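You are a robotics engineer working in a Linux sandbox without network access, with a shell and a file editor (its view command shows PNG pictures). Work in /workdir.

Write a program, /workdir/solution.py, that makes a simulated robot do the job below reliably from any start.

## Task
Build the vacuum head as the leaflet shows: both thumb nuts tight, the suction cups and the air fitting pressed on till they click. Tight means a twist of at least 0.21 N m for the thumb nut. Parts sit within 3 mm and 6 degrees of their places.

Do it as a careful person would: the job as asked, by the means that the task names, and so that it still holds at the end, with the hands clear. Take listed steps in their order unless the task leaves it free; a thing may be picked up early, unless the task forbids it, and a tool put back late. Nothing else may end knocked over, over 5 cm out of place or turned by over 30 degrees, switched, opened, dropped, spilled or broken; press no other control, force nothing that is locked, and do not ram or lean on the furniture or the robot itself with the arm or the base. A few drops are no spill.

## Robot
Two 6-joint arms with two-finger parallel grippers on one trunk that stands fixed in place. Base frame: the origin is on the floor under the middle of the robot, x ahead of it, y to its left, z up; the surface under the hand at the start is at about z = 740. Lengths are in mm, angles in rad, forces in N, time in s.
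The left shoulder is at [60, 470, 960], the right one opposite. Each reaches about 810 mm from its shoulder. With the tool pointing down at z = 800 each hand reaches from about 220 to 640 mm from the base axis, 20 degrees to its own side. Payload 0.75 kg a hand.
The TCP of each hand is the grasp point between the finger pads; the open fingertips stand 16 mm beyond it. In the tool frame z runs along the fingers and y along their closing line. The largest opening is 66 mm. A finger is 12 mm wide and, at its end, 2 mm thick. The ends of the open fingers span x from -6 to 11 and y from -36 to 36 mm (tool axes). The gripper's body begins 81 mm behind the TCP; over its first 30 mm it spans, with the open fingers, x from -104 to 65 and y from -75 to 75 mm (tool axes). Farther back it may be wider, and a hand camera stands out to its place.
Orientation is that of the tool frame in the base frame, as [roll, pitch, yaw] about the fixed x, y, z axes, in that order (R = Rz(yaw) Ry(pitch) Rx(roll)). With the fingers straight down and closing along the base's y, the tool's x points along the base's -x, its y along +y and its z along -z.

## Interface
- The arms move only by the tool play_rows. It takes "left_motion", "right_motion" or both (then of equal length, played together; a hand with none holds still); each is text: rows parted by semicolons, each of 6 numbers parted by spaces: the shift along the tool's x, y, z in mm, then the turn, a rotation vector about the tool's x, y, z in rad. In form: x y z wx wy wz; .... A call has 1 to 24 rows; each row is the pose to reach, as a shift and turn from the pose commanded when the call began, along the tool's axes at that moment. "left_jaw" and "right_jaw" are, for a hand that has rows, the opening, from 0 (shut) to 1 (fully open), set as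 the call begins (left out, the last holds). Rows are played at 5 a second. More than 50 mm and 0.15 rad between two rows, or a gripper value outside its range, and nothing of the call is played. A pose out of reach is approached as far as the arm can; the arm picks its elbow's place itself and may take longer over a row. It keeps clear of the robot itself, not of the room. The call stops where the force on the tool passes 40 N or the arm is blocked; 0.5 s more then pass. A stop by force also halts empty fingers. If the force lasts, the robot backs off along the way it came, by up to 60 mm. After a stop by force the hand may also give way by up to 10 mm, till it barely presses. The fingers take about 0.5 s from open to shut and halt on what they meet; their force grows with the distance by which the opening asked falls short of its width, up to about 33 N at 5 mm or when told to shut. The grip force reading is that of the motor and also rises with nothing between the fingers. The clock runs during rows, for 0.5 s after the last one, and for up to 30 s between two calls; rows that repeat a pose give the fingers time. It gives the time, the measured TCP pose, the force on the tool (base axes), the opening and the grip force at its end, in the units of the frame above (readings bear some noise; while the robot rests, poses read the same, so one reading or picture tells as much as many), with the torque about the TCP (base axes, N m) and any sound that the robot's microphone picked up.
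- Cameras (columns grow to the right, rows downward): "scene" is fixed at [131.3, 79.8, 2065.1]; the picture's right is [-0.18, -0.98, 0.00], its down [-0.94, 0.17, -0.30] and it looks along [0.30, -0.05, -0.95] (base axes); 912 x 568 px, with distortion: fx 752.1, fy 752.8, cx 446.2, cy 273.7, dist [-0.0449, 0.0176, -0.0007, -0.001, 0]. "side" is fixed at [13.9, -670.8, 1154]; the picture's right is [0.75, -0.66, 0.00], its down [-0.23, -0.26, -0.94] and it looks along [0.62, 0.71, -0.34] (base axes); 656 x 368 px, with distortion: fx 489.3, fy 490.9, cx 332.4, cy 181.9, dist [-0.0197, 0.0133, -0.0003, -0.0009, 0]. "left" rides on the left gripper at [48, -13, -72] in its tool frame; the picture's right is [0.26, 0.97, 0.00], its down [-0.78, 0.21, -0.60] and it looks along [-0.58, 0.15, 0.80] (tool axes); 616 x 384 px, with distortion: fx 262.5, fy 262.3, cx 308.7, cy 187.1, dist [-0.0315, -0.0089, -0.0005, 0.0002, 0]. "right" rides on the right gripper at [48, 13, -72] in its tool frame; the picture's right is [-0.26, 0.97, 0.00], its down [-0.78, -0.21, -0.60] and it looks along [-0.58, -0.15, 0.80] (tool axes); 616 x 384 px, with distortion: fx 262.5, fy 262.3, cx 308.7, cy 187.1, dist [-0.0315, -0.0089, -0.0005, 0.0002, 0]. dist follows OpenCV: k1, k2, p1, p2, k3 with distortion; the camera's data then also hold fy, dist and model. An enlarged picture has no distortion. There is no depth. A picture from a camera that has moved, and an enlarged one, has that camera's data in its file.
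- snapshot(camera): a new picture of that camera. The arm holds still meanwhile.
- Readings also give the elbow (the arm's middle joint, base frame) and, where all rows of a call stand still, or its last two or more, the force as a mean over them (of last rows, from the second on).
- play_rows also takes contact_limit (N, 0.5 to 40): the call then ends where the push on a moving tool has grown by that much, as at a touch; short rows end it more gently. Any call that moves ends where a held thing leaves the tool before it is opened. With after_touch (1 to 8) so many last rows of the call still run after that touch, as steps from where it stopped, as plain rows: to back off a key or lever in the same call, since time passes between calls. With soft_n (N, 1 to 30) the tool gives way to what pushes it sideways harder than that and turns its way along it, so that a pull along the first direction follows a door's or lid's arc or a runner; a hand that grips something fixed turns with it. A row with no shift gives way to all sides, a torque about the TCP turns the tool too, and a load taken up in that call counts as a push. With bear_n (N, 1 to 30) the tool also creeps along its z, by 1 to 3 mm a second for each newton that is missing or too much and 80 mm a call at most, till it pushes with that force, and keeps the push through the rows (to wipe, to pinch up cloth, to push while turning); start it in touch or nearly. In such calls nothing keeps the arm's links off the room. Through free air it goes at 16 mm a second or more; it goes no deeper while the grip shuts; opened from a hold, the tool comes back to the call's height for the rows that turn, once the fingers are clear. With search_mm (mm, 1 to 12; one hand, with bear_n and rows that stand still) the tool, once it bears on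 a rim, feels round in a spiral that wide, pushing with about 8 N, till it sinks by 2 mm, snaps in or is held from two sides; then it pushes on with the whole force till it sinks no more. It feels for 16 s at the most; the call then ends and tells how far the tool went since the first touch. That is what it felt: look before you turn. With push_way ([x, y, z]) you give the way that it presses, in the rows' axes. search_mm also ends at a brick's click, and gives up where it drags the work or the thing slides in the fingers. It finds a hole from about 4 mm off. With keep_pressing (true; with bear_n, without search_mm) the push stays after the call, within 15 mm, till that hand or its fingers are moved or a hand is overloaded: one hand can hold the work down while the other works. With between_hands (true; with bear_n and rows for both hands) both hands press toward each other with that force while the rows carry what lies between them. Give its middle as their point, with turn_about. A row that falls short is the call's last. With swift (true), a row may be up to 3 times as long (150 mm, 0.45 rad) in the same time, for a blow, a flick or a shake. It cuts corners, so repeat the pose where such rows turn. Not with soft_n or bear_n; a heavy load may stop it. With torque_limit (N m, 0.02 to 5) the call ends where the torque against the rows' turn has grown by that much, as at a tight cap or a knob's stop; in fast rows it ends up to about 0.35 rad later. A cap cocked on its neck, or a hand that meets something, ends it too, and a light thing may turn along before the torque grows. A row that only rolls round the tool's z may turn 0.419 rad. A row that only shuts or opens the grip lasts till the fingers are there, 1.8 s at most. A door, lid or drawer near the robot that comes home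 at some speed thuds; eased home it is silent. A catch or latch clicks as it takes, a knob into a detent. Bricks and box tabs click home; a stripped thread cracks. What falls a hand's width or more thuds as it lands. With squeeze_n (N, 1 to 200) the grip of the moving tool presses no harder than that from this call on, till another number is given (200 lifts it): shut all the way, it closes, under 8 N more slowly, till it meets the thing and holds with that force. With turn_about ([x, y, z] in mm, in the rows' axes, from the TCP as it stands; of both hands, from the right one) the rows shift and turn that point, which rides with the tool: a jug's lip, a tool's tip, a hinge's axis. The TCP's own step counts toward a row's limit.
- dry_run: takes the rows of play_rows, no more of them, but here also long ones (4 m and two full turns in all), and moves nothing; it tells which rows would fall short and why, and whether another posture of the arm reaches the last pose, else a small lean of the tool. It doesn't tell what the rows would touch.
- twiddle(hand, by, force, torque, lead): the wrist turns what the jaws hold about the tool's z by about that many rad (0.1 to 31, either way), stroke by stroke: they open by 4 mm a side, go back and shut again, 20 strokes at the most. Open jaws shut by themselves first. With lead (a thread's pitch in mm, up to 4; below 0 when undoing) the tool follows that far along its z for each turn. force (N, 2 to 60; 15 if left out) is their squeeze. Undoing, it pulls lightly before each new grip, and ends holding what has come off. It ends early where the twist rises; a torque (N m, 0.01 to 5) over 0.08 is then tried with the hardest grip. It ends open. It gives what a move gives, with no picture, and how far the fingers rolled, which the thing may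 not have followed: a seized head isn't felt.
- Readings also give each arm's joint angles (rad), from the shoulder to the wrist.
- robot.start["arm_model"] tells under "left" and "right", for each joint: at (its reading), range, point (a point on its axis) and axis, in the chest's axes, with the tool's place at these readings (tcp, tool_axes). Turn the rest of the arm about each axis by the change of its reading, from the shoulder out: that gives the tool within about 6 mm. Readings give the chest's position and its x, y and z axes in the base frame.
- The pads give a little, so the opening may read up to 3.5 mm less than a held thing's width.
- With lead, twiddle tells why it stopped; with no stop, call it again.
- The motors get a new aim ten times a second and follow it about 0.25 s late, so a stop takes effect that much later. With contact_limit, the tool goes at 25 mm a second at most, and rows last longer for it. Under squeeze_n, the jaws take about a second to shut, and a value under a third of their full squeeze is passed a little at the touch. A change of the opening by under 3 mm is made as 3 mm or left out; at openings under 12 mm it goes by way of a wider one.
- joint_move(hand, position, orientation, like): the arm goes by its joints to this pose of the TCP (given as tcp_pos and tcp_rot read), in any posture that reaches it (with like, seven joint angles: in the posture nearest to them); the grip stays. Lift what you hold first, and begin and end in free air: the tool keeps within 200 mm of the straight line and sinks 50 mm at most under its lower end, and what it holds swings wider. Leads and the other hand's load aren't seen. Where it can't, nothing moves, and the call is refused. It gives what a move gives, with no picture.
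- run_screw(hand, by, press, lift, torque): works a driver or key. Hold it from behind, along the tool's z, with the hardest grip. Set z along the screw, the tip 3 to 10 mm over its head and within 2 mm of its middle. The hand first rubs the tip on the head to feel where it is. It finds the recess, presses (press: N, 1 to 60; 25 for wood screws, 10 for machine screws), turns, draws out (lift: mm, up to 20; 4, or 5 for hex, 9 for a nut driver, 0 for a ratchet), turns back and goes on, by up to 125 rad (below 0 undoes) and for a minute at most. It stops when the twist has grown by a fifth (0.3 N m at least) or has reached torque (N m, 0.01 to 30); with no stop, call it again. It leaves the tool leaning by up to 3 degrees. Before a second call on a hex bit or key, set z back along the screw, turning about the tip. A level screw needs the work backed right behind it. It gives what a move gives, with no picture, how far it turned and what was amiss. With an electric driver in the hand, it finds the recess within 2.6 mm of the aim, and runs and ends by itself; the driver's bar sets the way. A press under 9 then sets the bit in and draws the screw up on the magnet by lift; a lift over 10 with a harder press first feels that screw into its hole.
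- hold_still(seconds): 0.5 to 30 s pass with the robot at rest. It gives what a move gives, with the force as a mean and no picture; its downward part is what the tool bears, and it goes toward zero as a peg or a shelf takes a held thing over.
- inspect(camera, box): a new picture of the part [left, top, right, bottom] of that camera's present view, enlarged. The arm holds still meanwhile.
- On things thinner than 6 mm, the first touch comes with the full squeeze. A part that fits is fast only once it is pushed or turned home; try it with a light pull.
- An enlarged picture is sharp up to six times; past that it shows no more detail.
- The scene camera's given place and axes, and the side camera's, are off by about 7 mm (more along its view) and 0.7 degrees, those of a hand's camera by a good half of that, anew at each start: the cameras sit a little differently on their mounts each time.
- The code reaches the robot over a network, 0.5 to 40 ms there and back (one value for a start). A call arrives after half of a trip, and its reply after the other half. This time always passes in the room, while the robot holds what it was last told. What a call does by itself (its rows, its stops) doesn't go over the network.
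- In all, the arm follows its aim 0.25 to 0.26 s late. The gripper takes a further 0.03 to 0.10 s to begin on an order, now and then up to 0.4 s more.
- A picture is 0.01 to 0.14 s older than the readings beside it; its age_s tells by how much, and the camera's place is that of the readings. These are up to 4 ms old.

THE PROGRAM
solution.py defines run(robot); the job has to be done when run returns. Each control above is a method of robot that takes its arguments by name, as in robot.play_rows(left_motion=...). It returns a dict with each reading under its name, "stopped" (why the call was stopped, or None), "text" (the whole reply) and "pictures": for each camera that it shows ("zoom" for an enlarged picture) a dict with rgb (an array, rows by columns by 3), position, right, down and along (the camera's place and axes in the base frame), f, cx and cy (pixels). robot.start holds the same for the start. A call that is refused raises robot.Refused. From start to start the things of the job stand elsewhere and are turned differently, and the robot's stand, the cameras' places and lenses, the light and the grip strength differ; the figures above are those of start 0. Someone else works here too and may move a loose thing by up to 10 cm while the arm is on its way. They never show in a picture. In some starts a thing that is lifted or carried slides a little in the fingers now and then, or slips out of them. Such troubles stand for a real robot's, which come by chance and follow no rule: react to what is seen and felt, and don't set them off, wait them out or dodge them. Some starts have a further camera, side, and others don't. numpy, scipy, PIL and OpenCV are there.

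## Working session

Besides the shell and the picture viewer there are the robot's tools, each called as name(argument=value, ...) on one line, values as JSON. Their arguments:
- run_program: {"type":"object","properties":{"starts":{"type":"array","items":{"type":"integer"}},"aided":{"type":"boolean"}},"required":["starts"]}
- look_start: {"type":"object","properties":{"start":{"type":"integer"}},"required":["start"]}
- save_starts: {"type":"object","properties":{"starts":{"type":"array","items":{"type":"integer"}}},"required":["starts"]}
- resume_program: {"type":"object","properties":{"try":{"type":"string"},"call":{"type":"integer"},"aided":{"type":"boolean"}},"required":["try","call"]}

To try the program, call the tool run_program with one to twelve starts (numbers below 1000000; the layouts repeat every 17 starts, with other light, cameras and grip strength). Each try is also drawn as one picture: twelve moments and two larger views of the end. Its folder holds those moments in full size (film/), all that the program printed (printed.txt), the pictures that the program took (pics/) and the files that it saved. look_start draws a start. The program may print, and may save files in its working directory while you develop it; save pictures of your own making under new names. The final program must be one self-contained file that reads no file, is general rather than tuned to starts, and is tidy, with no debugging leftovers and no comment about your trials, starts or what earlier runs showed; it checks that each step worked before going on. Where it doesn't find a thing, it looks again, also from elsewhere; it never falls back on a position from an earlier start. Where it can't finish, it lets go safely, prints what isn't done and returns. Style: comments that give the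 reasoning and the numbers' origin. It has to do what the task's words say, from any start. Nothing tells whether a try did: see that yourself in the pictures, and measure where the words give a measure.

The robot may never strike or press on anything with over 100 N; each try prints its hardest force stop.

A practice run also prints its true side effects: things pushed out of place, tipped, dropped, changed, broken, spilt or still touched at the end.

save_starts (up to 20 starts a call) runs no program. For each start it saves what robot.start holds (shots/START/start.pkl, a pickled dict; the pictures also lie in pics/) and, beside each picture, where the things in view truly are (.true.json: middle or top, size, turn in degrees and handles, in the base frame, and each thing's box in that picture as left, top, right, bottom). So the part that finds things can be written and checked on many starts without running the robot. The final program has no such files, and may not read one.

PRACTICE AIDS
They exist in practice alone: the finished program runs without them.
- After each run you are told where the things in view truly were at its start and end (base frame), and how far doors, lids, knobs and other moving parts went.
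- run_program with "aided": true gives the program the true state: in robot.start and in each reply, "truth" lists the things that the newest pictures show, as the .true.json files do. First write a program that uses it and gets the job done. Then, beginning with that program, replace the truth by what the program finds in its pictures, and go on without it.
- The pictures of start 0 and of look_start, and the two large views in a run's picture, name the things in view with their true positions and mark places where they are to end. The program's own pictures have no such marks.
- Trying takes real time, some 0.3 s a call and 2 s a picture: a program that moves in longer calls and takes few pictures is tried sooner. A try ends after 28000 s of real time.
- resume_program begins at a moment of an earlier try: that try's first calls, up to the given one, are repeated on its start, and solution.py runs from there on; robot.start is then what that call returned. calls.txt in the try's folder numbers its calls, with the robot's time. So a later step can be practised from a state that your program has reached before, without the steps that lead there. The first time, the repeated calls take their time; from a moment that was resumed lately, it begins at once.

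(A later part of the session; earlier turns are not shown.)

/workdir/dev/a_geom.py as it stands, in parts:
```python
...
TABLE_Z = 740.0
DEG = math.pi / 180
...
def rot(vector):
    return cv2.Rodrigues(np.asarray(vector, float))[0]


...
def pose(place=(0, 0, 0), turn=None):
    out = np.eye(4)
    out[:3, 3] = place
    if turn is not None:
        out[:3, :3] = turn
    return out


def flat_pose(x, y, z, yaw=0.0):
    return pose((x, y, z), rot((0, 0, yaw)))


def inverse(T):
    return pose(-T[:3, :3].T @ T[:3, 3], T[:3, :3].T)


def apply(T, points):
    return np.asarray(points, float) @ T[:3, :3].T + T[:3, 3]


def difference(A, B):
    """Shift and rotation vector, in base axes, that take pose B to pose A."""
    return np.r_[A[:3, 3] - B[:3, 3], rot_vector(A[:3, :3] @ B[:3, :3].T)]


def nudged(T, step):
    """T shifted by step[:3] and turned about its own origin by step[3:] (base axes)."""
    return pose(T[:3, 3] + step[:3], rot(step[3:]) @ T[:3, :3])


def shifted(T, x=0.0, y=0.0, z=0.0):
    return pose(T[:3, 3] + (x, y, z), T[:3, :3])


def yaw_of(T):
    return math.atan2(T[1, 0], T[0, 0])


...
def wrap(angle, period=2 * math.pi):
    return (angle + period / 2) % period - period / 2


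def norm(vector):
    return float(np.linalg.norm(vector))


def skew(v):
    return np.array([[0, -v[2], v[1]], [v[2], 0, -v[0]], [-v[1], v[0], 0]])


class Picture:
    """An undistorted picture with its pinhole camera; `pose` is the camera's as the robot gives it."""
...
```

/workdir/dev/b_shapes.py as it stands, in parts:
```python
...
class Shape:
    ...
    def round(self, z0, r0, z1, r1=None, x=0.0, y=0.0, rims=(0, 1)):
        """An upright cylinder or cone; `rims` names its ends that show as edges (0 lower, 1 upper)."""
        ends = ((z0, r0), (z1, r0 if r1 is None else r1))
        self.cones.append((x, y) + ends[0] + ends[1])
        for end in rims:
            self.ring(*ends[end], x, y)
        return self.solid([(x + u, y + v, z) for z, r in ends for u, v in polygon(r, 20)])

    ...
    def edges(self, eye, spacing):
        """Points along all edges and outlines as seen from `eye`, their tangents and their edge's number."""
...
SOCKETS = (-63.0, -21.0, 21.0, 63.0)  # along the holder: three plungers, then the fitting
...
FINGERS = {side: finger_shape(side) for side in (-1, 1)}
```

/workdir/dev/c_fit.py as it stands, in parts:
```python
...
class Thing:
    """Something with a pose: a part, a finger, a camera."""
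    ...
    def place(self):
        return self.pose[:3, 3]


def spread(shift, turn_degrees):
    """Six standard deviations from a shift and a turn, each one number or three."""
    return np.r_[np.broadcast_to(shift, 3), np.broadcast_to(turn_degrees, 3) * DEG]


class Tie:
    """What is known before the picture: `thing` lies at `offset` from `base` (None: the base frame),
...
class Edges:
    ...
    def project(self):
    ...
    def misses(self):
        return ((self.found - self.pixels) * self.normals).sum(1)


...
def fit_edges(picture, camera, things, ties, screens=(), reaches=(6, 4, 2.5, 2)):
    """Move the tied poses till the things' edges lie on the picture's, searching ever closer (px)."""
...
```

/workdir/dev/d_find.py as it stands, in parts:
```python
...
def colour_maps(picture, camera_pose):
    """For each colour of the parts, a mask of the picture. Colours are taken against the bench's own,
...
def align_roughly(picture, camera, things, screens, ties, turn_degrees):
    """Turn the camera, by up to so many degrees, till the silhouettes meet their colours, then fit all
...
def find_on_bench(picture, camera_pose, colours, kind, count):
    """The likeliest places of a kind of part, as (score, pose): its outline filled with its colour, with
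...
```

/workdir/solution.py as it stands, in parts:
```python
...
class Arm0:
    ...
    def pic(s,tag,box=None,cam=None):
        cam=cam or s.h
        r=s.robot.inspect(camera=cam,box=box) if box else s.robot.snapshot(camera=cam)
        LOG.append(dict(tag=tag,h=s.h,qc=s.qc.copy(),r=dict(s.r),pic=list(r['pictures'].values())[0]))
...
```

View /workdir/start0/pics/000_right.png

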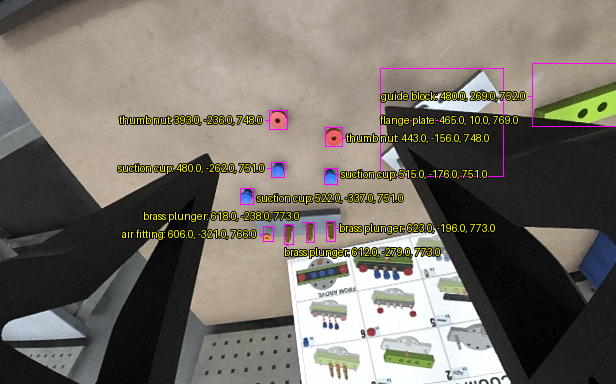

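```bash
cd /workdir; cat > dev/e_arm.py <<'E'


# ---------------------------------------------------------------- the arms

JOINTS = [0, 1, 3, 4, 5, 6]  # waist, shoulder, elbow, forearm, wrist, roll; the readings' third entry is idle
FULL_OPENING = 66.0
# A joint rests this far past its command under the arm's weight, and trails it by its play
# in the direction of its last move (rad). Both are first guesses, refined after every free move.
SAG = np.array([0, 0.020, 0.009, 0, 0.005, 0])
PLAY = np.array([0.004, 0.013, 0.007, 0.003, 0.003, 0.005])
STIFFNESS = np.array([43, 265, 227, 10.4, 37, 10.4]) * 1000  # N mm per rad of command beyond the play
READING_ERROR = np.array([0.7, 0.5, 0.8, 2.5, 2.0, 2.0]) * DEG  # typical, of each joint
STRAIGHT_ELBOW = 0.197  # the elbow's reading with the arm stretched


class Trouble(Exception):
    """A step did not work."""


def downward(heading, lean=0.0):
    """The tool pointing down with its camera looking along `heading`, the tip leaning that way by `lean`."""
    return rot((0, 0, heading)) @ rot((0, -lean, 0)) @ np.diag([-1.0, 1.0, -1.0])


def between(A, B, share):
    return nudged(A, share * difference(B, A))


class Arm:
    """Moves the tool to true poses: it allows for what the readings miss, which the pictures
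    tell, and for the joints' sag and play, which the readings tell."""

    def __init__(self, robot, side):
        self.robot, self.side = robot, side
        model, chest = robot.start["arm_model"][side], np.array(robot.start["chest position"])
        self.home, self.limits = np.array(model["at"])[JOINTS], np.array(model["range"])[JOINTS]
        self.points, self.axes = np.array(model["point"])[JOINTS] + chest, np.array(model["axis"])[JOINTS]
        self.axes /= np.linalg.norm(self.axes, axis=1, keepdims=True)
        self.home_pose = pose(model["tcp"] + chest, Rotation.from_matrix(np.array(model["tool_axes"]).T).as_matrix())
        self.shoulder = self.points[1]
        self.offsets, self.shift = np.zeros(6), np.zeros(3)  # true less read: joint angles, then what remains
        self.seen_at = None  # the joint angles at the last picture that bore these out
        self.slack = np.c_[-SAG, PLAY]  # command less reading = slack @ (1, way), for each joint
        self.slack_doubt = np.tile(np.diag([0.008, 0.003]) ** 2, (6, 1, 1))
        self.way = np.zeros(6)  # each joint's last direction
        self.held = None
        self.read(robot.start)
        self.aim = self.q + self.slack[:, 0]  # the commanded joint angles, from which rows count
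        self.mount = inverse(self.tool) @ Picture(robot.start["pictures"][side]).pose

    def forward(self, q):
        """The tool's pose at these joint angles, and its Jacobian."""
        T, axes, points = np.eye(4), np.zeros((6, 3)), np.zeros((6, 3))
        for i in range(6):
            axes[i], points[i] = T[:3, :3] @ self.axes[i], apply(T, self.points[i])
            turn = rot(self.axes[i] * (q[i] - self.home[i]))
            T = T @ pose(self.points[i] - turn @ self.points[i], turn)
        T = T @ self.home_pose
        return T, np.c_[np.cross(axes, T[:3, 3] - points), axes].T

    def backward(self, T, q):
        """The joint angles near q for a pose; None if it is out of reach."""
        for _ in range(25):
            now, jacobian = self.forward(q)
            step = np.linalg.lstsq(jacobian, difference(T, now), rcond=1e-7)[0]
            q = q + step / max(1, np.abs(step).max() / 0.3)
            q[2] = max(q[2], STRAIGHT_ELBOW + 0.05)
            if np.abs(step).max() < 1e-4:
                return q
        return None

    def true_pose(self, q):
        return shifted(self.forward(q + self.offsets)[0], *self.shift)

    def joints_for(self, T, near=None, bend=0.25):
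        """The readings at which the tool truly has this pose, with the elbow bent by at least `bend`."""
        wrist = apply(T, (0, 0, -200)) - self.shoulder
        if norm(wrist) > 625:
            return None
        if near is None:
            waist = math.atan2(wrist[1], wrist[0])
            near = np.array([waist, 0.5, 1.2, 0, 1.2, wrap(waist - math.atan2(-T[0, 1], T[1, 1]))])
        q = self.backward(shifted(T, *-self.shift), near + self.offsets)
        if q is None or q[2] < STRAIGHT_ELBOW + bend or abs(q[3]) > 1.4:
            return None
        q = q - self.offsets
        return q if ((q > self.limits[:, 0] + 0.1) & (q < self.limits[:, 1] - 0.1)).all() else None

    def read(self, reply):
        self.reply = reply
        angles = np.array(reply[self.side + "_joint angles"])[JOINTS]
        read = pose(reply[self.side + "_tcp_pos"], Rotation.from_euler("xyz", reply[self.side + "_tcp_rot"]).as_matrix())
        # The angles come in steps of 1.5 mrad, the pose with 0.3 mm of noise: their mean is better than either.
        from_pose = self.backward(read, angles)
        self.q = angles if from_pose is None else (angles + from_pose) / 2
        self.tool = self.true_pose(self.q)
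        self.width, self.force = reply[self.side + "_width"], np.array(reply[self.side + "_force"])

    def correct(self, T):
        """A picture has shown that the tool is truly at T: share the error among its likely sources."""
        scale = np.r_[READING_ERROR, [3.0] * 3]
        for _ in range(3):
            sources = np.c_[self.forward(self.q + self.offsets)[1], np.eye(6)[:, :3]] * scale
            step = scale * np.linalg.lstsq(sources, difference(T, self.tool), rcond=None)[0]
            self.offsets, self.shift = self.offsets + step[:6], self.shift + step[6:]
            self.tool = self.true_pose(self.q)
        self.seen_at = self.q

    def doubt(self):
        """How well the tool's true pose is known: it fades with the way gone since the last picture."""
        if self.seen_at is None:
            return spread(5, 3)
        gone = min(1.0, np.abs(self.q - self.seen_at) @ (2, 2, 1, 1, 1, 0.5))
        return spread(0.4 + 2.5 * gone, 0.15 + 0.5 * gone)

    def play(self, aims, opening=None, free=True, **options):
        """Command a series of joint angles. In `free` air the outcome tells about sag and play."""
        before = self.q
        if opening is not None:
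            options[self.side + "_jaw"] = float(np.clip(opening / FULL_OPENING, 0, 1))
        for first in range(0, len(aims), 24):
            back = inverse(self.forward(self.aim)[0])
            rows = [difference(back @ self.forward(aim)[0], np.eye(4)) for aim in aims[first:first + 24]]
            text = "; ".join(" ".join("%.5f" % value for value in row) for row in rows)
            self.read(self.robot.play_rows(**{self.side + "_motion": text}, **options))
            if self.reply["stopped"]:
                self.lose_aim()
                return False
            self.aim = aims[first:first + 24][-1]
        if free:
            self.learn(self.q - before)
        return True

    def lose_aim(self):
        """After a stop or a call that steers by itself, the command lies somewhere near the reading."""
        self.aim, self.way = self.q + self.slack[:, 0], np.zeros(6)
        self.slack_doubt[:, 0, 0] += 0.01 ** 2

    def learn(self, moved):
        """A Kalman step for each joint that slid, or should have: its command then lies at the play's edge."""
        self.slack_doubt[:, 0, 0] += (0.0005 + 0.01 * min(0.6, np.abs(moved).sum())) ** 2
        for j in range(6):
            row = np.array([1, self.way[j]])
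            surprise = self.aim[j] - self.q[j] - self.slack[j] @ row
            if moved[j] * self.way[j] > 0.002 or surprise * self.way[j] > 0:
                gain = self.slack_doubt[j] @ row / (row @ self.slack_doubt[j] @ row + 0.002 ** 2)
                self.slack[j] += gain * surprise
                self.slack_doubt[j] -= np.outer(gain, row @ self.slack_doubt[j])
        self.slack[:, 1] = np.clip(self.slack[:, 1], 0.4 * PLAY, 2 * PLAY)

    def follow(self, path, opening=None, free=True, **options):
        """Go through a series of readings, each joint's command leading by its play."""
        aims, last = [], self.q
        for q in path:
            self.way = np.where(np.abs(q - last) > 0.001, np.sign(q - last), self.way)
            last = np.where(np.abs(q - last) > 0.001, q, last)
            aims.append(q + self.slack[:, 0] + self.slack[:, 1] * self.way)
        return self.play(self.spaced(aims + aims[-1:]), opening, free, **options)

    def spaced(self, aims):
        """With commands put in between wherever two lie farther apart than rows may."""
        out = []
        for last, aim in zip([self.aim] + aims, aims):
            gap = difference(self.forward(aim)[0], self.forward(last)[0])
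            count = int(max(norm(gap[:3]) / 42, norm(gap[3:]) / 0.125)) + 1
            out += [last + (aim - last) * (i + 1) / count for i in range(count)]
        return out

    def line(self, start, q, goal, step):
        gap = difference(goal, start)
        count, path = int(max(norm(gap[:3]) / step, norm(gap[3:]) / 0.1)) + 1, []
        for i in range(count):
            q = self.joints_for(between(start, goal, (i + 1) / count), q, bend=0.1)
            if q is None:
                raise Trouble("the %s arm doesn't reach %s" % (self.side, goal[:3, 3].round()))
            path.append(q)
        return path

    def move(self, goal, step=15.0, opening=None, free=True, **options):
        """Along a straight line, `step` mm a row."""
        return self.follow(self.line(self.tool, self.q, goal, step), opening, free, **options)

    def swing(self, goal, opening=None):
        """By the joints, between two poses that are high enough; eased at both ends."""
        q = self.joints_for(goal, bend=0.1)
        if q is None:
            raise Trouble("the %s arm doesn't reach %s" % (self.side, goal[:3, 3].round()))
        count = int(max(norm(goal[:3, 3] - self.tool[:3, 3]) / 22, np.abs(q - self.q).max() / 0.09)) + 2
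        shares = (1 - np.cos(np.arange(1, count + 1) / count * math.pi)) / 2
        return self.follow([self.q + (q - self.q) * share for share in shares], opening)

    def inch(self, step, point, free=True):
        """Shift `point`, which rides with the tool, by a millimetre or two and turn about the upright.
        The wrist and forearm stay as they are: they stick and then jump by 2 mm. The shoulder's play
        is 14 mm of height, so it doesn't turn back for a trifle."""
        jacobian = self.forward(self.q + self.offsets)[1]
        rows = np.vstack([jacobian[:3] - skew(point - self.tool[:3, 3]) @ jacobian[3:], jacobian[5]])
        weights = 1 / np.array([0.15, 0.15, 0.5, 0.2 * DEG])
        for used in ([0, 1, 2, 5], [0, 2, 5]):
            change, scaled = np.zeros(6), rows[:, used] * weights[:, None]
            change[used] = np.linalg.solve(scaled.T @ scaled + np.eye(len(used)) / 0.02 ** 2, scaled.T @ (step * weights))
            if change[1] * self.way[1] >= 0 or abs(step[2]) > 1.2:
                break
        least = np.array([0.0002, 0.0006, 0.0006, 1, 1, 0.004]) * np.where(change * self.way < 0, 2, 1)
        active = np.abs(change) > least
        # On turning back only 3/4 of the play is crossed at once, as overshooting would cost another turn.
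        crossed = np.where(change * self.way < 0, 0.75, 1.0)
        self.way = np.where(active, np.sign(change), self.way)
        aim = self.q + change + self.slack[:, 0] + self.slack[:, 1] * self.way * crossed
        return self.play(self.spaced([np.where(active, aim, self.aim)]), free=free)

    def settle(self, goal, point, across=0.6, height=1.0, turn=0.6 * DEG, tries=8):
        """Inch the tool till `point` (tool frame) lies where it does at `goal`."""
        for _ in range(tries):
            error = np.r_[apply(goal, point) - apply(self.tool, point), difference(goal, self.tool)[5]]
            if norm(error[:2]) < across and abs(error[2]) < height and abs(error[3]) < turn:
                return True
            self.inch(error, apply(self.tool, point))
        return False

    def relax(self):
        """Bring the command back to where the tool is, so that nothing springs when the fingers open."""
        middle, play = self.q + self.slack[:, 0], self.slack[:, 1]
        self.play(self.spaced([np.clip(self.aim, middle - 0.7 * play, middle + 0.7 * play)]), free=False)

    def jaws(self, opening, **options):
        self.play([self.aim] * 4, opening, free=False, **options)
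E
cat > dev/f_bench.py <<'E'


# ---------------------------------------------------------------- what is where

RIGID = spread(0.01, 0.001)
SEATED = spread((0.3, 0.3, 0.2), (0.4, 0.4, 0.3))  # a part in its socket or place: the fits have 0.3 mm of play
TIP = np.array([4.0, 0.0, 15.8])                   # the middle of the fingertips, in the tool frame
FINGER_BOX = [170, 70, 450, 244]                   # of a hand's picture: where the fingertips show
CLOSE_BOX = [148, 16, 468, 216]                    # and what lies just beyond them


class Part(Thing):
    """A part lies on the bench (base None) or at `offset` from its base: another part or a hand."""

    def __init__(self, kind, T, base=None):
        super().__init__(kind, T)
        self.lay(5.0) if base is None else self.fix(base, SEATED)

    def lay(self, doubt):
        """On the bench, within `doubt` mm of where it is believed."""
        self.base, self.offset = None, flat_pose(*self.place[:2], TABLE_Z, yaw_of(self.pose))
        self.sigma = spread((doubt, doubt, 0.02), (0.01, 0.01, 8 if self.kind == "nut" else 0.6 * doubt))
        self.pose = self.offset

    def fix(self, base, sigma, offset=None):
        self.base, self.sigma = base, sigma
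        self.offset = inverse(base.pose) @ self.pose if offset is None else offset
        self.pose = base.pose @ self.offset

    def seen(self):
        return self.support > 0.5 and self.edge_count > 15


class Bench:
    """The parts, kept up to date by the pictures."""

    def __init__(self, robot, arms):
        self.robot, self.arms, self.parts = robot, arms, []
        self.hands = {arm: Thing("hand", arm.tool) for arm in arms}
        self.overhead = None
        self.anchored = False

    def all(self, kind):
        return [part for part in self.parts if part.kind == kind]

    def one(self, kind):
        return self.all(kind)[0]

    def update(self):
        """Let each part follow what it rests on or is held by."""
        for arm, hand in self.hands.items():
            hand.pose = arm.tool
        for _ in range(2):
            for part in self.parts:
                if part.base:
                    part.pose = part.base.pose @ part.offset

    def ties(self, parts, layout=None):
        return [Tie(part, part.base or layout, part.sigma, part.offset) for part in parts]

    def keep(self, parts):
        """Take a fit's outcome as the prior of the next. Its doubt has a floor, as things get nudged."""
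        for part in parts:
            if part.base is None:
                part.lay(max(0.7, min(part.sigma[0], 2 * part.doubt[:2].max())) if part.seen() else part.sigma[0])

    def survey(self):
        """Find all parts in the overhead picture. Returns the kinds of which some are missing."""
        picture = Picture(self.robot.snapshot(camera="scene")["pictures"]["scene"])
        colours = colour_maps(picture, picture.pose)
        self.parts, self.overhead, missing = [], Thing("camera", picture.pose), []
        for kind, count in (("flange", 1), ("block", 1), ("keeper", 1), ("holder", 1), ("nut", 2), ("cup", 3)):
            found = [T for score, T in find_on_bench(picture, picture.pose, colours, kind, count) if score > 0.62]
            self.parts += [Part(kind, T) for T in found]
            missing += [kind] * (len(found) < count)
        if missing:
            return missing
        # The holder has its brass at one end and the fitting at the other.
        holder = self.one("holder")
        ends = [picture.project(apply(inverse(picture.pose) @ holder.pose, [(x, 0, z) for z in range(24, 54, 3)])) for x in (-63, 63)]
        brass = [sum(colours["brass"][int(v), int(u)] and not colours["orange"][int(v), int(u)] for u, v in end) for end in ends]
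        if brass[1] > brass[0] + 3:
            holder.pose = holder.offset = holder.pose @ flat_pose(0, 0, 0, math.pi)
        for x, kind, z in zip(SOCKETS, ["plunger"] * 3 + ["fitting"], (4, 4, 4, 8)):
            self.parts.append(Part(kind, holder.pose @ flat_pose(x, 0, z), holder))
        fit_edges(picture, self.overhead, self.parts, self.ties(self.parts), reaches=(4, 2.5, 2))
        for part in self.parts:
            if part.base is None:
                part.lay(4.0)  # this camera's scale is off by up to 2 %
        self.update()
        return []

    def fingers(self, arm, hand):
        # Pressed pads read narrower than what they hold, so a finger may lie a little farther out.
        return [Thing("finger", hand.pose @ pose((0, side * arm.width / 2, 0)), FINGERS[side]) for side in (-1, 1)]

    def calibrate(self, arm):
        """Find where the camera sits on the hand from the fingers' edges, at three openings over the bench."""
        given, found = arm.mount, []
        for opening in (40, 20, FULL_OPENING):
            arm.jaws(opening)
            picture = Picture(self.robot.inspect(camera=arm.side, box=FINGER_BOX)["pictures"]["zoom"])
            camera, fingers = Thing("camera", found[-1] if found else given), self.fingers(arm, Thing("hand", np.eye(4)))
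            fit_edges(picture, camera, fingers, [Tie(camera, None, spread(4, 0.4), given)], reaches=(50, 40, 30, 20, 12, 8, 6, 4, 3))
            if min(finger.support for finger in fingers) > 0.6:
                found.append(camera.pose)
        if found:
            arm.mount = nudged(given, np.median([difference(T, given) for T in found], 0))
        return bool(found)

    def look(self, arm, close=False):
        """Take a picture with the hand's camera, and fit the hand and the parts to it."""
        if close:
            picture = Picture(self.robot.inspect(camera=arm.side, box=CLOSE_BOX)["pictures"]["zoom"])
        else:
            picture = Picture(self.robot.snapshot(camera=arm.side)["pictures"][arm.side])
        self.update()
        hand, others = self.hands[arm], [h for a, h in self.hands.items() if a is not arm]
        parts = [part for part in self.parts if part.base not in others]
        camera, fingers = Thing("camera", hand.pose @ arm.mount), self.fingers(arm, hand)
        ties = [Tie(hand, None, arm.doubt())] + [Tie(thing, hand, RIGID) for thing in [camera] + fingers]
        if self.anchored:
            ties += self.ties(parts)
        else:
            # The overhead camera has the whole layout off by up to 35 mm; the arm knows better.
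            layout = Thing("layout", pose((450, 0, TABLE_Z)))
            ties += [Tie(layout, None, spread((20, 20, 0.01), (0.01, 0.01, 0.8))), Tie(self.overhead, layout, RIGID)]
            ties += [Tie(part, part.base or layout, part.sigma) for part in parts]
        if not close and ties[0].sigma[0] > 1:
            carried = [part for part in parts if part.base is hand]
            turn = 3 if arm.seen_at is not None else 12
            align_roughly(picture, camera, [p for p in parts if p not in carried], fingers + carried, ties, turn)
        self.picture, self.edges = picture, fit_edges(picture, camera, parts, ties, fingers, (10, 7, 4, 3) if close else (8, 6, 4, 2.5, 2))
        if not any(part.seen() and part.base is not hand for part in parts):
            for part in parts:
                part.pose = part.offset if part.base is None else part.pose
            self.update()
            return False
        self.anchored = True
        arm.correct(hand.pose)
        self.keep(parts)
        if arm.held and arm.held.seen():
            arm.held.offset = inverse(hand.pose) @ arm.held.pose
        return True
E
cat > dev/dbg.py <<'E'


# ---- debugging (not part of the final file)
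import pickle as _pk, time as _tm
np.set_printoptions(precision=2, suppress=True, linewidth=220)
_N = [0]
def _overlay(pic, edges):
    im = np.clip(pic.rgb, 0, 255).astype(np.uint8).copy()
    if edges is not None:
        for p, t, e in zip(edges.pixels, edges.trust, edges.misses()):
            c = (255, 0, 255) if t == 0 else (0, 255, 0) if abs(e) < 1.5 else (255, 255, 0)
            cv2.circle(im, tuple(int(v) for v in np.round(p * 16)), 9, c, -1, cv2.LINE_AA, 4)
    return im
_look = Bench.look
def look(self, arm, *a, **k):
    before = arm.tool.copy(); t0 = _tm.process_time()
    r = _look(self, arm, *a, **k); _N[0] += 1
    d = difference(arm.tool, before)
    cv2.imwrite('L%03d.jpg' % _N[0], _overlay(self.picture, self.edges)[..., ::-1], [1, 92])
    _pk.dump(dict(rgb=np.clip(self.picture.rgb, 0, 255).astype(np.uint8), K=self.picture.K, side=arm.side, tool=arm.tool, mount=arm.mount, width=arm.width,
                  parts=[(p.kind, p.pose, p.support, p.edge_count, p.base.kind if p.base else None) for p in self.parts]), open('L%03d.pkl' % _N[0], 'wb'))
    print('  L%d %s t=%.0f %s corr' % (_N[0], arm.side[0], arm.reply['clock'], r), d[:3].round(1), (d[3:] / DEG).round(1),
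          ' '.join('%s%.1f/%d' % (p.kind[:2], p.support, p.edge_count) for p in self.parts if p.edge_count),
          ('held %s %s' % (arm.held.offset[:3, 3], arm.held.offset[:2, 2] / DEG)) if arm.held else '')
    return r
Bench.look = look
_read = Arm.read
def read(self, reply):
    _read(self, reply)
    if reply.get('stopped'): print('  STOP', reply['stopped'][:150])
    for k in reply:
        if 'sound' in k or 'heard' in k: print('  SOUND', k, reply[k])
Arm.read = read
E
cat > dev/mk.sh <<'E'
#!/bin/bash
# usage: mk.sh file...   (library + given files -> solution.py)
cd /workdir/dev; cat a_geom.py b_shapes.py c_fit.py d_find.py e_arm.py f_bench.py "$@" > ../solution.py; python3 -m py_compile ../solution.py
E
chmod +x dev/mk.sh
cat > /tmp/e.py <<'E'

def run(robot):
    left,right=Arm(robot,'left'),Arm(robot,'right'); B=Bench(robot,[left,right])
    for A,s in((left,1),(right,-1)):
        A.swing(pose((300,s*620,980),downward(0)))
    print(B.survey(),[(p.kind,p.place.round(),round(yaw_of(p.pose)/DEG)) for p in B.parts])
    F=B.one('flange')
    for A,s in((left,1),(right,-1)):
        A.swing(pose((350,s*380,900),downward(0))); m=A.mount
        print(B.calibrate(A),difference(A.mount,m))
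        c=F.place[:2]+[-70,s*60]; h=math.atan2(c[1]-A.shoulder[1],c[0]-60)
        A.swing(pose((*c,900),downward(h))); B.look(A); B.look(A)
        c=F.place[:2]+[-50,s*60]; out=[]
        for dh in(-80,-40,0,40,80,0):
            g=pose((*c,860),downward(-s*.3+dh*DEG)); A.move(g); e0=difference(A.tool,g); ok=A.settle(g,TIP); B.look(A); B.look(A)
            print(dh,'first',e0[:3],e0[3:]/DEG,ok,'slack',A.slack.T*1e3)
            out.append((A.q,A.tool@A.mount,F.pose))
        _pk.dump((out,A.mount,A.offsets,robot.start['arm_model']),open(A.side+'.pkl','wb'))
        A.swing(pose((300,s*620,980),downward(0)))
    print([(p.kind,p.place.round(1),round(yaw_of(p.pose)/DEG,1)) for p in B.parts])
E
dev/mk.sh dbg.py /tmp/e.py
```

```text
(no output)
```

run_program(starts=[0], aided=true)

```text
start 0: the program ran to its end; ended at 137 s after 128 calls; force stops 0; side effects: none; picture: runs/012_start0/film.png
truly, at the start (base frame, mm): flange plate middle [465.0, 10.0, 769.0], turned -55.0 degrees; guide block middle [480.0, 269.0, 752.0], turned -81.0 degrees; keeper plate middle [614.0, 247.0, 745.0], turned -125.0 degrees; brass plunger middle [623.0, -196.0, 773.0], turned -98.0 degrees; brass plunger middle [618.0, -238.0, 773.0], turned -98.0 degrees; brass plunger middle [612.0, -279.0, 773.0], turned -98.0 degrees; suction cup middle [515.0, -176.0, 751.0], turned -82.0 degrees; suction cup middle [480.0, -262.0, 751.0], turned -75.0 degrees; suction cup middle [522.0, -337.0, 751.0], turned -108.0 degrees; thumb nut middle [443.0, -156.0, 748.0], turned -111.0 degrees; thumb nut middle [393.0, -236.0, 748.0], turned -66.0 degrees; air fitting middle [606.0, -321.0, 766.0], turned -98.0 degrees
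truly, at the end (base frame, mm): flange plate middle [465.0, 10.0, 769.0], turned -55.0 degrees; guide block middle [480.0, 269.0, 752.0], turned -81.0 degrees; keeper plate middle [614.0, 247.0, 745.0], turned -125.0 degrees; brass plunger middle [623.0, -196.0, 773.0], turned -98.0 degrees; brass plunger middle [618.0, -238.0, 773.0], turned -98.0 degrees; brass plunger middle [612.0, -279.0, 773.0], turned -98.0 degrees; suction cup middle [515.0, -176.0, 751.0], turned -82.0 degrees; suction cup middle [480.0, -262.0, 751.0], turned -75.0 degrees; suction cup middle [522.0, -337.0, 751.0], turned -108.0 degrees; thumb nut middle [443.0, -156.0, 748.0], turned -111.0 degrees; thumb nut middle [393.0, -236.0, 748.0], turned -66.0 degrees; air fitting middle [606.0, -321.0, 766.0], turned -98.0 degrees

 [  5.99   8.72   8.94   5.07   3.5    4.1 ]]
  L19 r t=104 True corr [ 0.3  1.6 -0.6] [ 0.1 -0.1  0.4] fl0.7/312 ho1.0/177 nu0.8/44 nu0.7/19 cu1.0/71 pl0.9/43 pl0.9/40 pl0.8/35 fi1.0/33 
  L20 r t=104 True corr [0.1 0.  0.1] [ 0.1 -0.1  0. ] fl0.7/309 ho0.9/175 nu0.8/43 nu0.7/19 cu1.0/71 pl0.9/41 pl0.9/40 pl0.9/37 fi1.0/33 
-40 first [-0.62  1.2  -0.41] [ 0.12  0.66 -0.38] False slack [[ -0.12 -28.43 -21.13  -3.3    0.97   2.3 ]
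 [  6.19  10.97   4.57   3.56   3.5    4.33]]
  L21 r t=112 True corr [ 0.8  1.  -0.3] [-0.2  0.2 -0.2] fl0.7/405 nu0.8/65 nu0.5/18 cu1.0/60 
  L22 r t=112 True corr [0.1 0.  0.2] [0. 0. 0.] fl0.7/409 nu0.8/64 nu0.6/21 cu1.0/60 
0 first [ 0.18 -1.32  0.9 ] [-0.47 -0.06 -0.03] False slack [[  0.2  -27.76 -23.68   2.51   0.01   1.41]
 [  6.08  11.81   4.91   2.92   3.5    4.33]]
  L23 r t=116 True corr [-0.7  0.7 -0.4] [ 0.1 -0.1  0. ] fl0.7/378 bl1.0/158 ke1.0/168 ho1.0/51 nu0.7/20 cu1.0/73 
  L24 r t=116 True corr [-0.   0.1  0. ] [-0. -0.  0.] fl0.7/383 bl1.0/158 ke1.0/209 ho0.9/48 nu0.7/20 cu1.0/73 
40 first [0.14 2.31 0.35] [ 0.64 -0.03 -0.27] True slack [[  0.24 -29.07 -18.43  -2.92   2.52  -1.36]
 [  5.97  11.82   4.96   2.3    2.83   4.33]]
  L25 r t=120 True corr [-1.3  0.  -0.2] [-0.  -0.1  0. ] fl0.7/451 bl1.0/259 ke1.0/126 
  L26 r t=120 True corr [-0.  0.  0.] [-0. -0.  0.] fl0.7/442 bl1.0/261 ke1.0/126 
80 first [-0.27 -0.81  0.64] [-0.34 -0.08  0.26] True slack [[  0.75 -27.4  -19.13   1.35  -1.49   0.73]
 [  5.98  11.86   4.97   1.9    2.29   4.33]]
  L27 r t=129 True corr [ 2.3 -1.   0.2] [-0.1  0.2 -0.2] fl0.7/421 nu0.8/67 nu0.6/20 cu1.0/65 
  L28 r t=129 True corr [0.4 0.3 0.2] [ 0.1 -0.1  0. ] fl0.7/411 nu0.8/75 nu0.6/20 cu1.0/66 
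0 first [0.24 1.69 0.36] [ 0.39 -0.01 -0.14] False slack [[  0.04 -27.51 -21.4   -0.67   2.18  -2.29]
 [  6.09  11.96   4.73   1.72   1.8    4.1 ]]
[('flange', array([462.8,   6.5, 740. ]), -54.7), ('block', array([476.7, 264.7, 740. ]), -80.9), ('keeper', array([611.2, 244.3, 740. ]), -124.6), ('holder', array([ 613.6, -260.8,  740. ]), -97.6), ('nut', array([ 441. , -159.8,  740. ]), 9.9), ('nut', array([ 391.9, -239.2,  740. ]), -8.1), ('cup', array([ 513.6, -178.3,  740. ]), 0.3), ('cup', array([ 521.1, -339.7,  740. ]), 0.3), ('cup', array([ 478.8, -265.4,  740. ]), 0.3), ('plunger', array([ 622. , -198.4,  744. ]), -97.6), ('plunger', array([ 616.4, -240. ,  744. ]), -97.6), ('plunger', array([ 610.8, -281.6,  744. ]), -97.6), ('fitting', array([ 605.2, -323.3,  748. ]), -97.6)]
```

```bash
cd /workdir; cat $(ls -d runs/* | tail -1)/printed.txt | cut -c1-230 | head -60
```

```text
[] [('flange', array([488.,  29., 740.]), -55), ('block', array([503., 289., 740.]), -81), ('keeper', array([637., 264., 740.]), -125), ('holder', array([ 637., -241.,  740.]), -98), ('nut', array([ 464., -138.,  740.]), 0), ('nut
True [ 1.3  -0.67  0.75 -0.    0.01 -0.  ]
  L1 l t=27 True corr [ 1.5  1.3 -1.2] [ 2.2  1.  -2.6] fl0.4/207 bl1.0/192 ke1.0/214 ho0.9/135 cu1.0/51 pl0.9/33 pl0.9/32 pl0.9/32 fi0.9/26 
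  L2 l t=27 True corr [ 0. -0.  0.] [-0.  0. -0.] fl0.4/212 bl1.0/197 ke1.0/215 ho0.9/134 cu1.0/51 pl0.8/31 pl0.8/32 pl0.9/34 fi0.9/26 
  L3 l t=36 True corr [0.3 0.2 0.5] [-0.   0.3 -0.2] fl0.8/410 ho0.9/80 nu0.8/38 nu0.9/41 cu1.0/54 cu1.0/42 cu1.0/53 pl0.9/8 pl0.9/34 fi0.9/22 
  L4 l t=36 True corr [-0.   0.   0.1] [ 0.  0. -0.] fl0.8/409 ho0.9/80 nu0.8/39 nu0.9/41 cu1.0/54 cu1.0/42 cu1.0/53 pl0.9/8 pl0.9/34 fi0.9/22 
-80 first [ 1.41 -2.25  0.6 ] [-0.28 -0.55 -0.06] False slack [[  1.51 -20.13 -22.43  -0.19   5.04  -0.39]
 [  5.12  11.58   7.49   3.27   5.15   3.61]]
  L5 l t=44 True corr [ 0.2  0.1 -0.3] [ 0.  -0.1  0.2] fl0.8/510 bl1.0/104 ke1.0/101 ho0.9/137 nu0.9/22 cu1.0/55 cu1.0/42 cu1.0/30 pl0.8/35 pl0.9/32 pl0.9/23 fi0.9/26 
  L6 l t=44 True corr [ 0.2 -0.2  0.5] [-0.2 -0.2 -0. ] fl0.8/513 bl1.0/104 ke1.0/99 ho0.9/136 nu0.9/22 cu1.0/55 cu1.0/42 cu1.0/31 pl0.8/38 pl0.9/32 pl0.9/25 fi0.8/24 
-40 first [-0.58  1.87 -2.1 ] [ 0.51  0.1  -0.56] False slack [[  0.4  -22.86 -21.22   3.23   4.23   4.17]
 [  5.26  11.78   7.09   2.3    5.15   4.36]]
  L7 l t=53 True corr [ 0.1  0.6 -0.2] [ 0.3  0.  -0. ] fl0.8/309 bl1.0/202 
  L8 l t=53 True corr [-0.  -0.  -0.1] [0. 0. 0.] fl0.8/309 bl1.0/201 
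0 first [-0.37 -0.14  1.38] [0.11 0.24 0.02] False slack [[  0.77 -21.78 -20.36   1.74  -2.3    1.02]
 [  5.32  11.8    5.33   2.03   4.12   3.7 ]]
  L9 l t=58 True corr [0.2 0.4 0.6] [0.2 0.3 0.2] fl0.8/429 bl0.9/119 ke1.0/177 
  L10 l t=58 True corr [ 0.  -0.   0.1] [0. 0. 0.] fl0.7/424 bl0.9/119 ke1.0/177 
40 first [-0.45 -0.34 -1.56] [-0.06  0.1   0.04] True slack [[ -0.3  -23.49 -21.95   1.74   2.61   0.72]
 [  5.33  11.84   5.32   2.03   3.58   3.69]]
  L11 l t=60 True corr [-0.3  1.5 -0.5] [-0.2 -0.3 -0. ] fl0.8/216 bl1.0/350 ke1.0/129 
  L12 l t=60 True corr [-0.  0.  0.] [-0.  -0.1 -0. ] fl0.8/211 bl1.0/350 ke1.0/129 
80 first [ 0.31 -0.08  0.6 ] [ 0.05  0.01 -0.01] True slack [[ -0.15 -24.31 -18.52   2.16  -0.68   0.9 ]
 [  5.33  11.84   5.32   2.     3.6    3.69]]
  L13 l t=70 True corr [ 0.5 -2.1 -0. ] [ 0.   0.  -0.1] fl0.8/308 bl1.0/203 
  L14 l t=70 True corr [-0.  0. -0.] [0. 0. 0.] fl0.8/311 bl1.0/203 
0 first [-0.61  0.57  0.67] [-0.06  0.19  0.23] False slack [[  0.71 -21.81 -22.52   1.09  -1.05  -0.45]
 [  5.37  12.26   5.49   1.83   3.46   3.74]]
True [-0.87  4.15  0.28  0.    0.    0.01]
  L15 r t=89 True corr [-2.2 -0.7 -1.7] [1.7 1.1 1.6] fl0.8/378 bl1.0/149 ke1.0/201 ho1.0/67 nu0.8/59 cu1.0/63 pl1.0/21 
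  L16 r t=89 True corr [-0.  0.  0.] [-0. -0.  0.] fl0.8/378 bl1.0/149 ke1.0/201 ho1.0/66 nu0.8/58 cu1.0/63 pl1.0/21 
  L17 r t=95 True corr [-0.2 -3.8  0.7] [ 0.1  0.  -0. ] fl0.8/175 ho1.0/120 nu0.8/56 nu0.8/57 cu1.0/73 cu1.0/51 cu1.0/56 pl0.9/44 pl0.9/41 fi1.0/33 
  L18 r t=95 True corr [-0.1 -0.2  0.2] [-0.2  0.  -0.1] fl0.8/171 ho1.0/117 nu0.8/58 nu0.8/57 cu1.0/73 cu1.0/51 cu1.0/55 pl0.9/44 pl0.9/38 fi0.9/32 
-80 first [-1.54  0.23 -1.06] [0.03 0.02 0.62] True slack [[ -1.01 -20.74 -20.49   4.94   1.01   4.14]
 [  5.99   8.72   8.94   5.07   3.5    4.1 ]]
  L19 r t=104 True corr [ 0.3  1.6 -0.6] [ 0.1 -0.1  0.4] fl0.7/312 ho1.0/177 nu0.8/44 nu0.7/19 cu1.0/71 pl0.9/43 pl0.9/40 pl0.8/35 fi1.0/33 
  L20 r t=104 True corr [0.1 0.  0.1] [ 0.1 -0.1  0. ] fl0.7/309 ho0.9/175 nu0.8/43 nu0.7/19 cu1.0/71 pl0.9/41 pl0.9/40 pl0.9/37 fi1.0/33 
-40 first [-0.62  1.2  -0.41] [ 0.12  0.66 -0.38] False slack [[ -0.12 -28.43 -21.13  -3.3    0.97   2.3 ]
 [  6.19  10.97   4.57   3.56   3.5    4.33]]
  L21 r t=112 True corr [ 0.8  1.  -0.3] [-0.2  0.2 -0.2] fl0.7/405 nu0.8/65 nu0.5/18 cu1.0/60 
  L22 r t=112 True corr [0.1 0.  0.2] [0. 0. 0.] fl0.7/409 nu0.8/64 nu0.6/21 cu1.0/60 
0 first [ 0.18 -1.32  0.9 ] [-0.47 -0.06 -0.03] False slack [[  0.2  -27.76 -23.68   2.51   0.01   1.41]
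 [  6.08  11.81   4.91   2.92   3.5    4.33]]
  L23 r t=116 True corr [-0.7  0.7 -0.4] [ 0.1 -0.1  0. ] fl0.7/378 bl1.0/158 ke1.0/168 ho1.0/51 nu0.7/20 cu1.0/73 
  L24 r t=116 True corr [-0.   0.1  0. ] [-0. -0.  0.] fl0.7/383 bl1.0/158 ke1.0/209 ho0.9/48 nu0.7/20 cu1.0/73 
40 first [0.14 2.31 0.35] [ 0.64 -0.03 -0.27] True slack [[  0.24 -29.07 -18.43  -2.92   2.52  -1.36]
 [  5.97  11.82   4.96   2.3    2.83   4.33]]
  L25 r t=120 True corr [-1.3  0.  -0.2] [-0.  -0.1  0. ] fl0.7/451 bl1.0/259 ke1.0/126 
  L26 r t=120 True corr [-0.  0.  0.] [-0. -0.  0.] fl0.7/442 bl1.0/261 ke1.0/126 
80 first [-0.27 -0.81  0.64] [-0.34 -0.08  0.26] True slack [[  0.75 -27.4  -19.13   1.35  -1.49   0.73]
 [  5.98  11.86   4.97   1.9    2.29   4.33]]
  L27 r t=129 True corr [ 2.3 -1.   0.2] [-0.1  0.2 -0.2] fl0.7/421 nu0.8/67 nu0.6/20 cu1.0/65 
  L28 r t=129 True corr [0.4 0.3 0.2] [ 0.1 -0.1  0. ] fl0.7/411 nu0.8/75 nu0.6/20 cu1.0/66 
0 first [0.24 1.69 0.36] [ 0.39 -0.01 -0.14] False slack [[  0.04 -27.51 -21.4   -0.67   2.18  -2.29]
 [  6.09  11.96   4.73   1.72   1.8    4.1 ]]
[('flange', array([462.8,   6.5, 740. ]), -54.7), ('block', array([476.7, 264.7, 740. ]), -80.9), ('keeper', array([611.2, 244.3, 740. ]), -124.6), ('holder', array([ 613.6, -260.8,  740. ]), -97.6), ('nut', array([ 441. , -159.8,
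```

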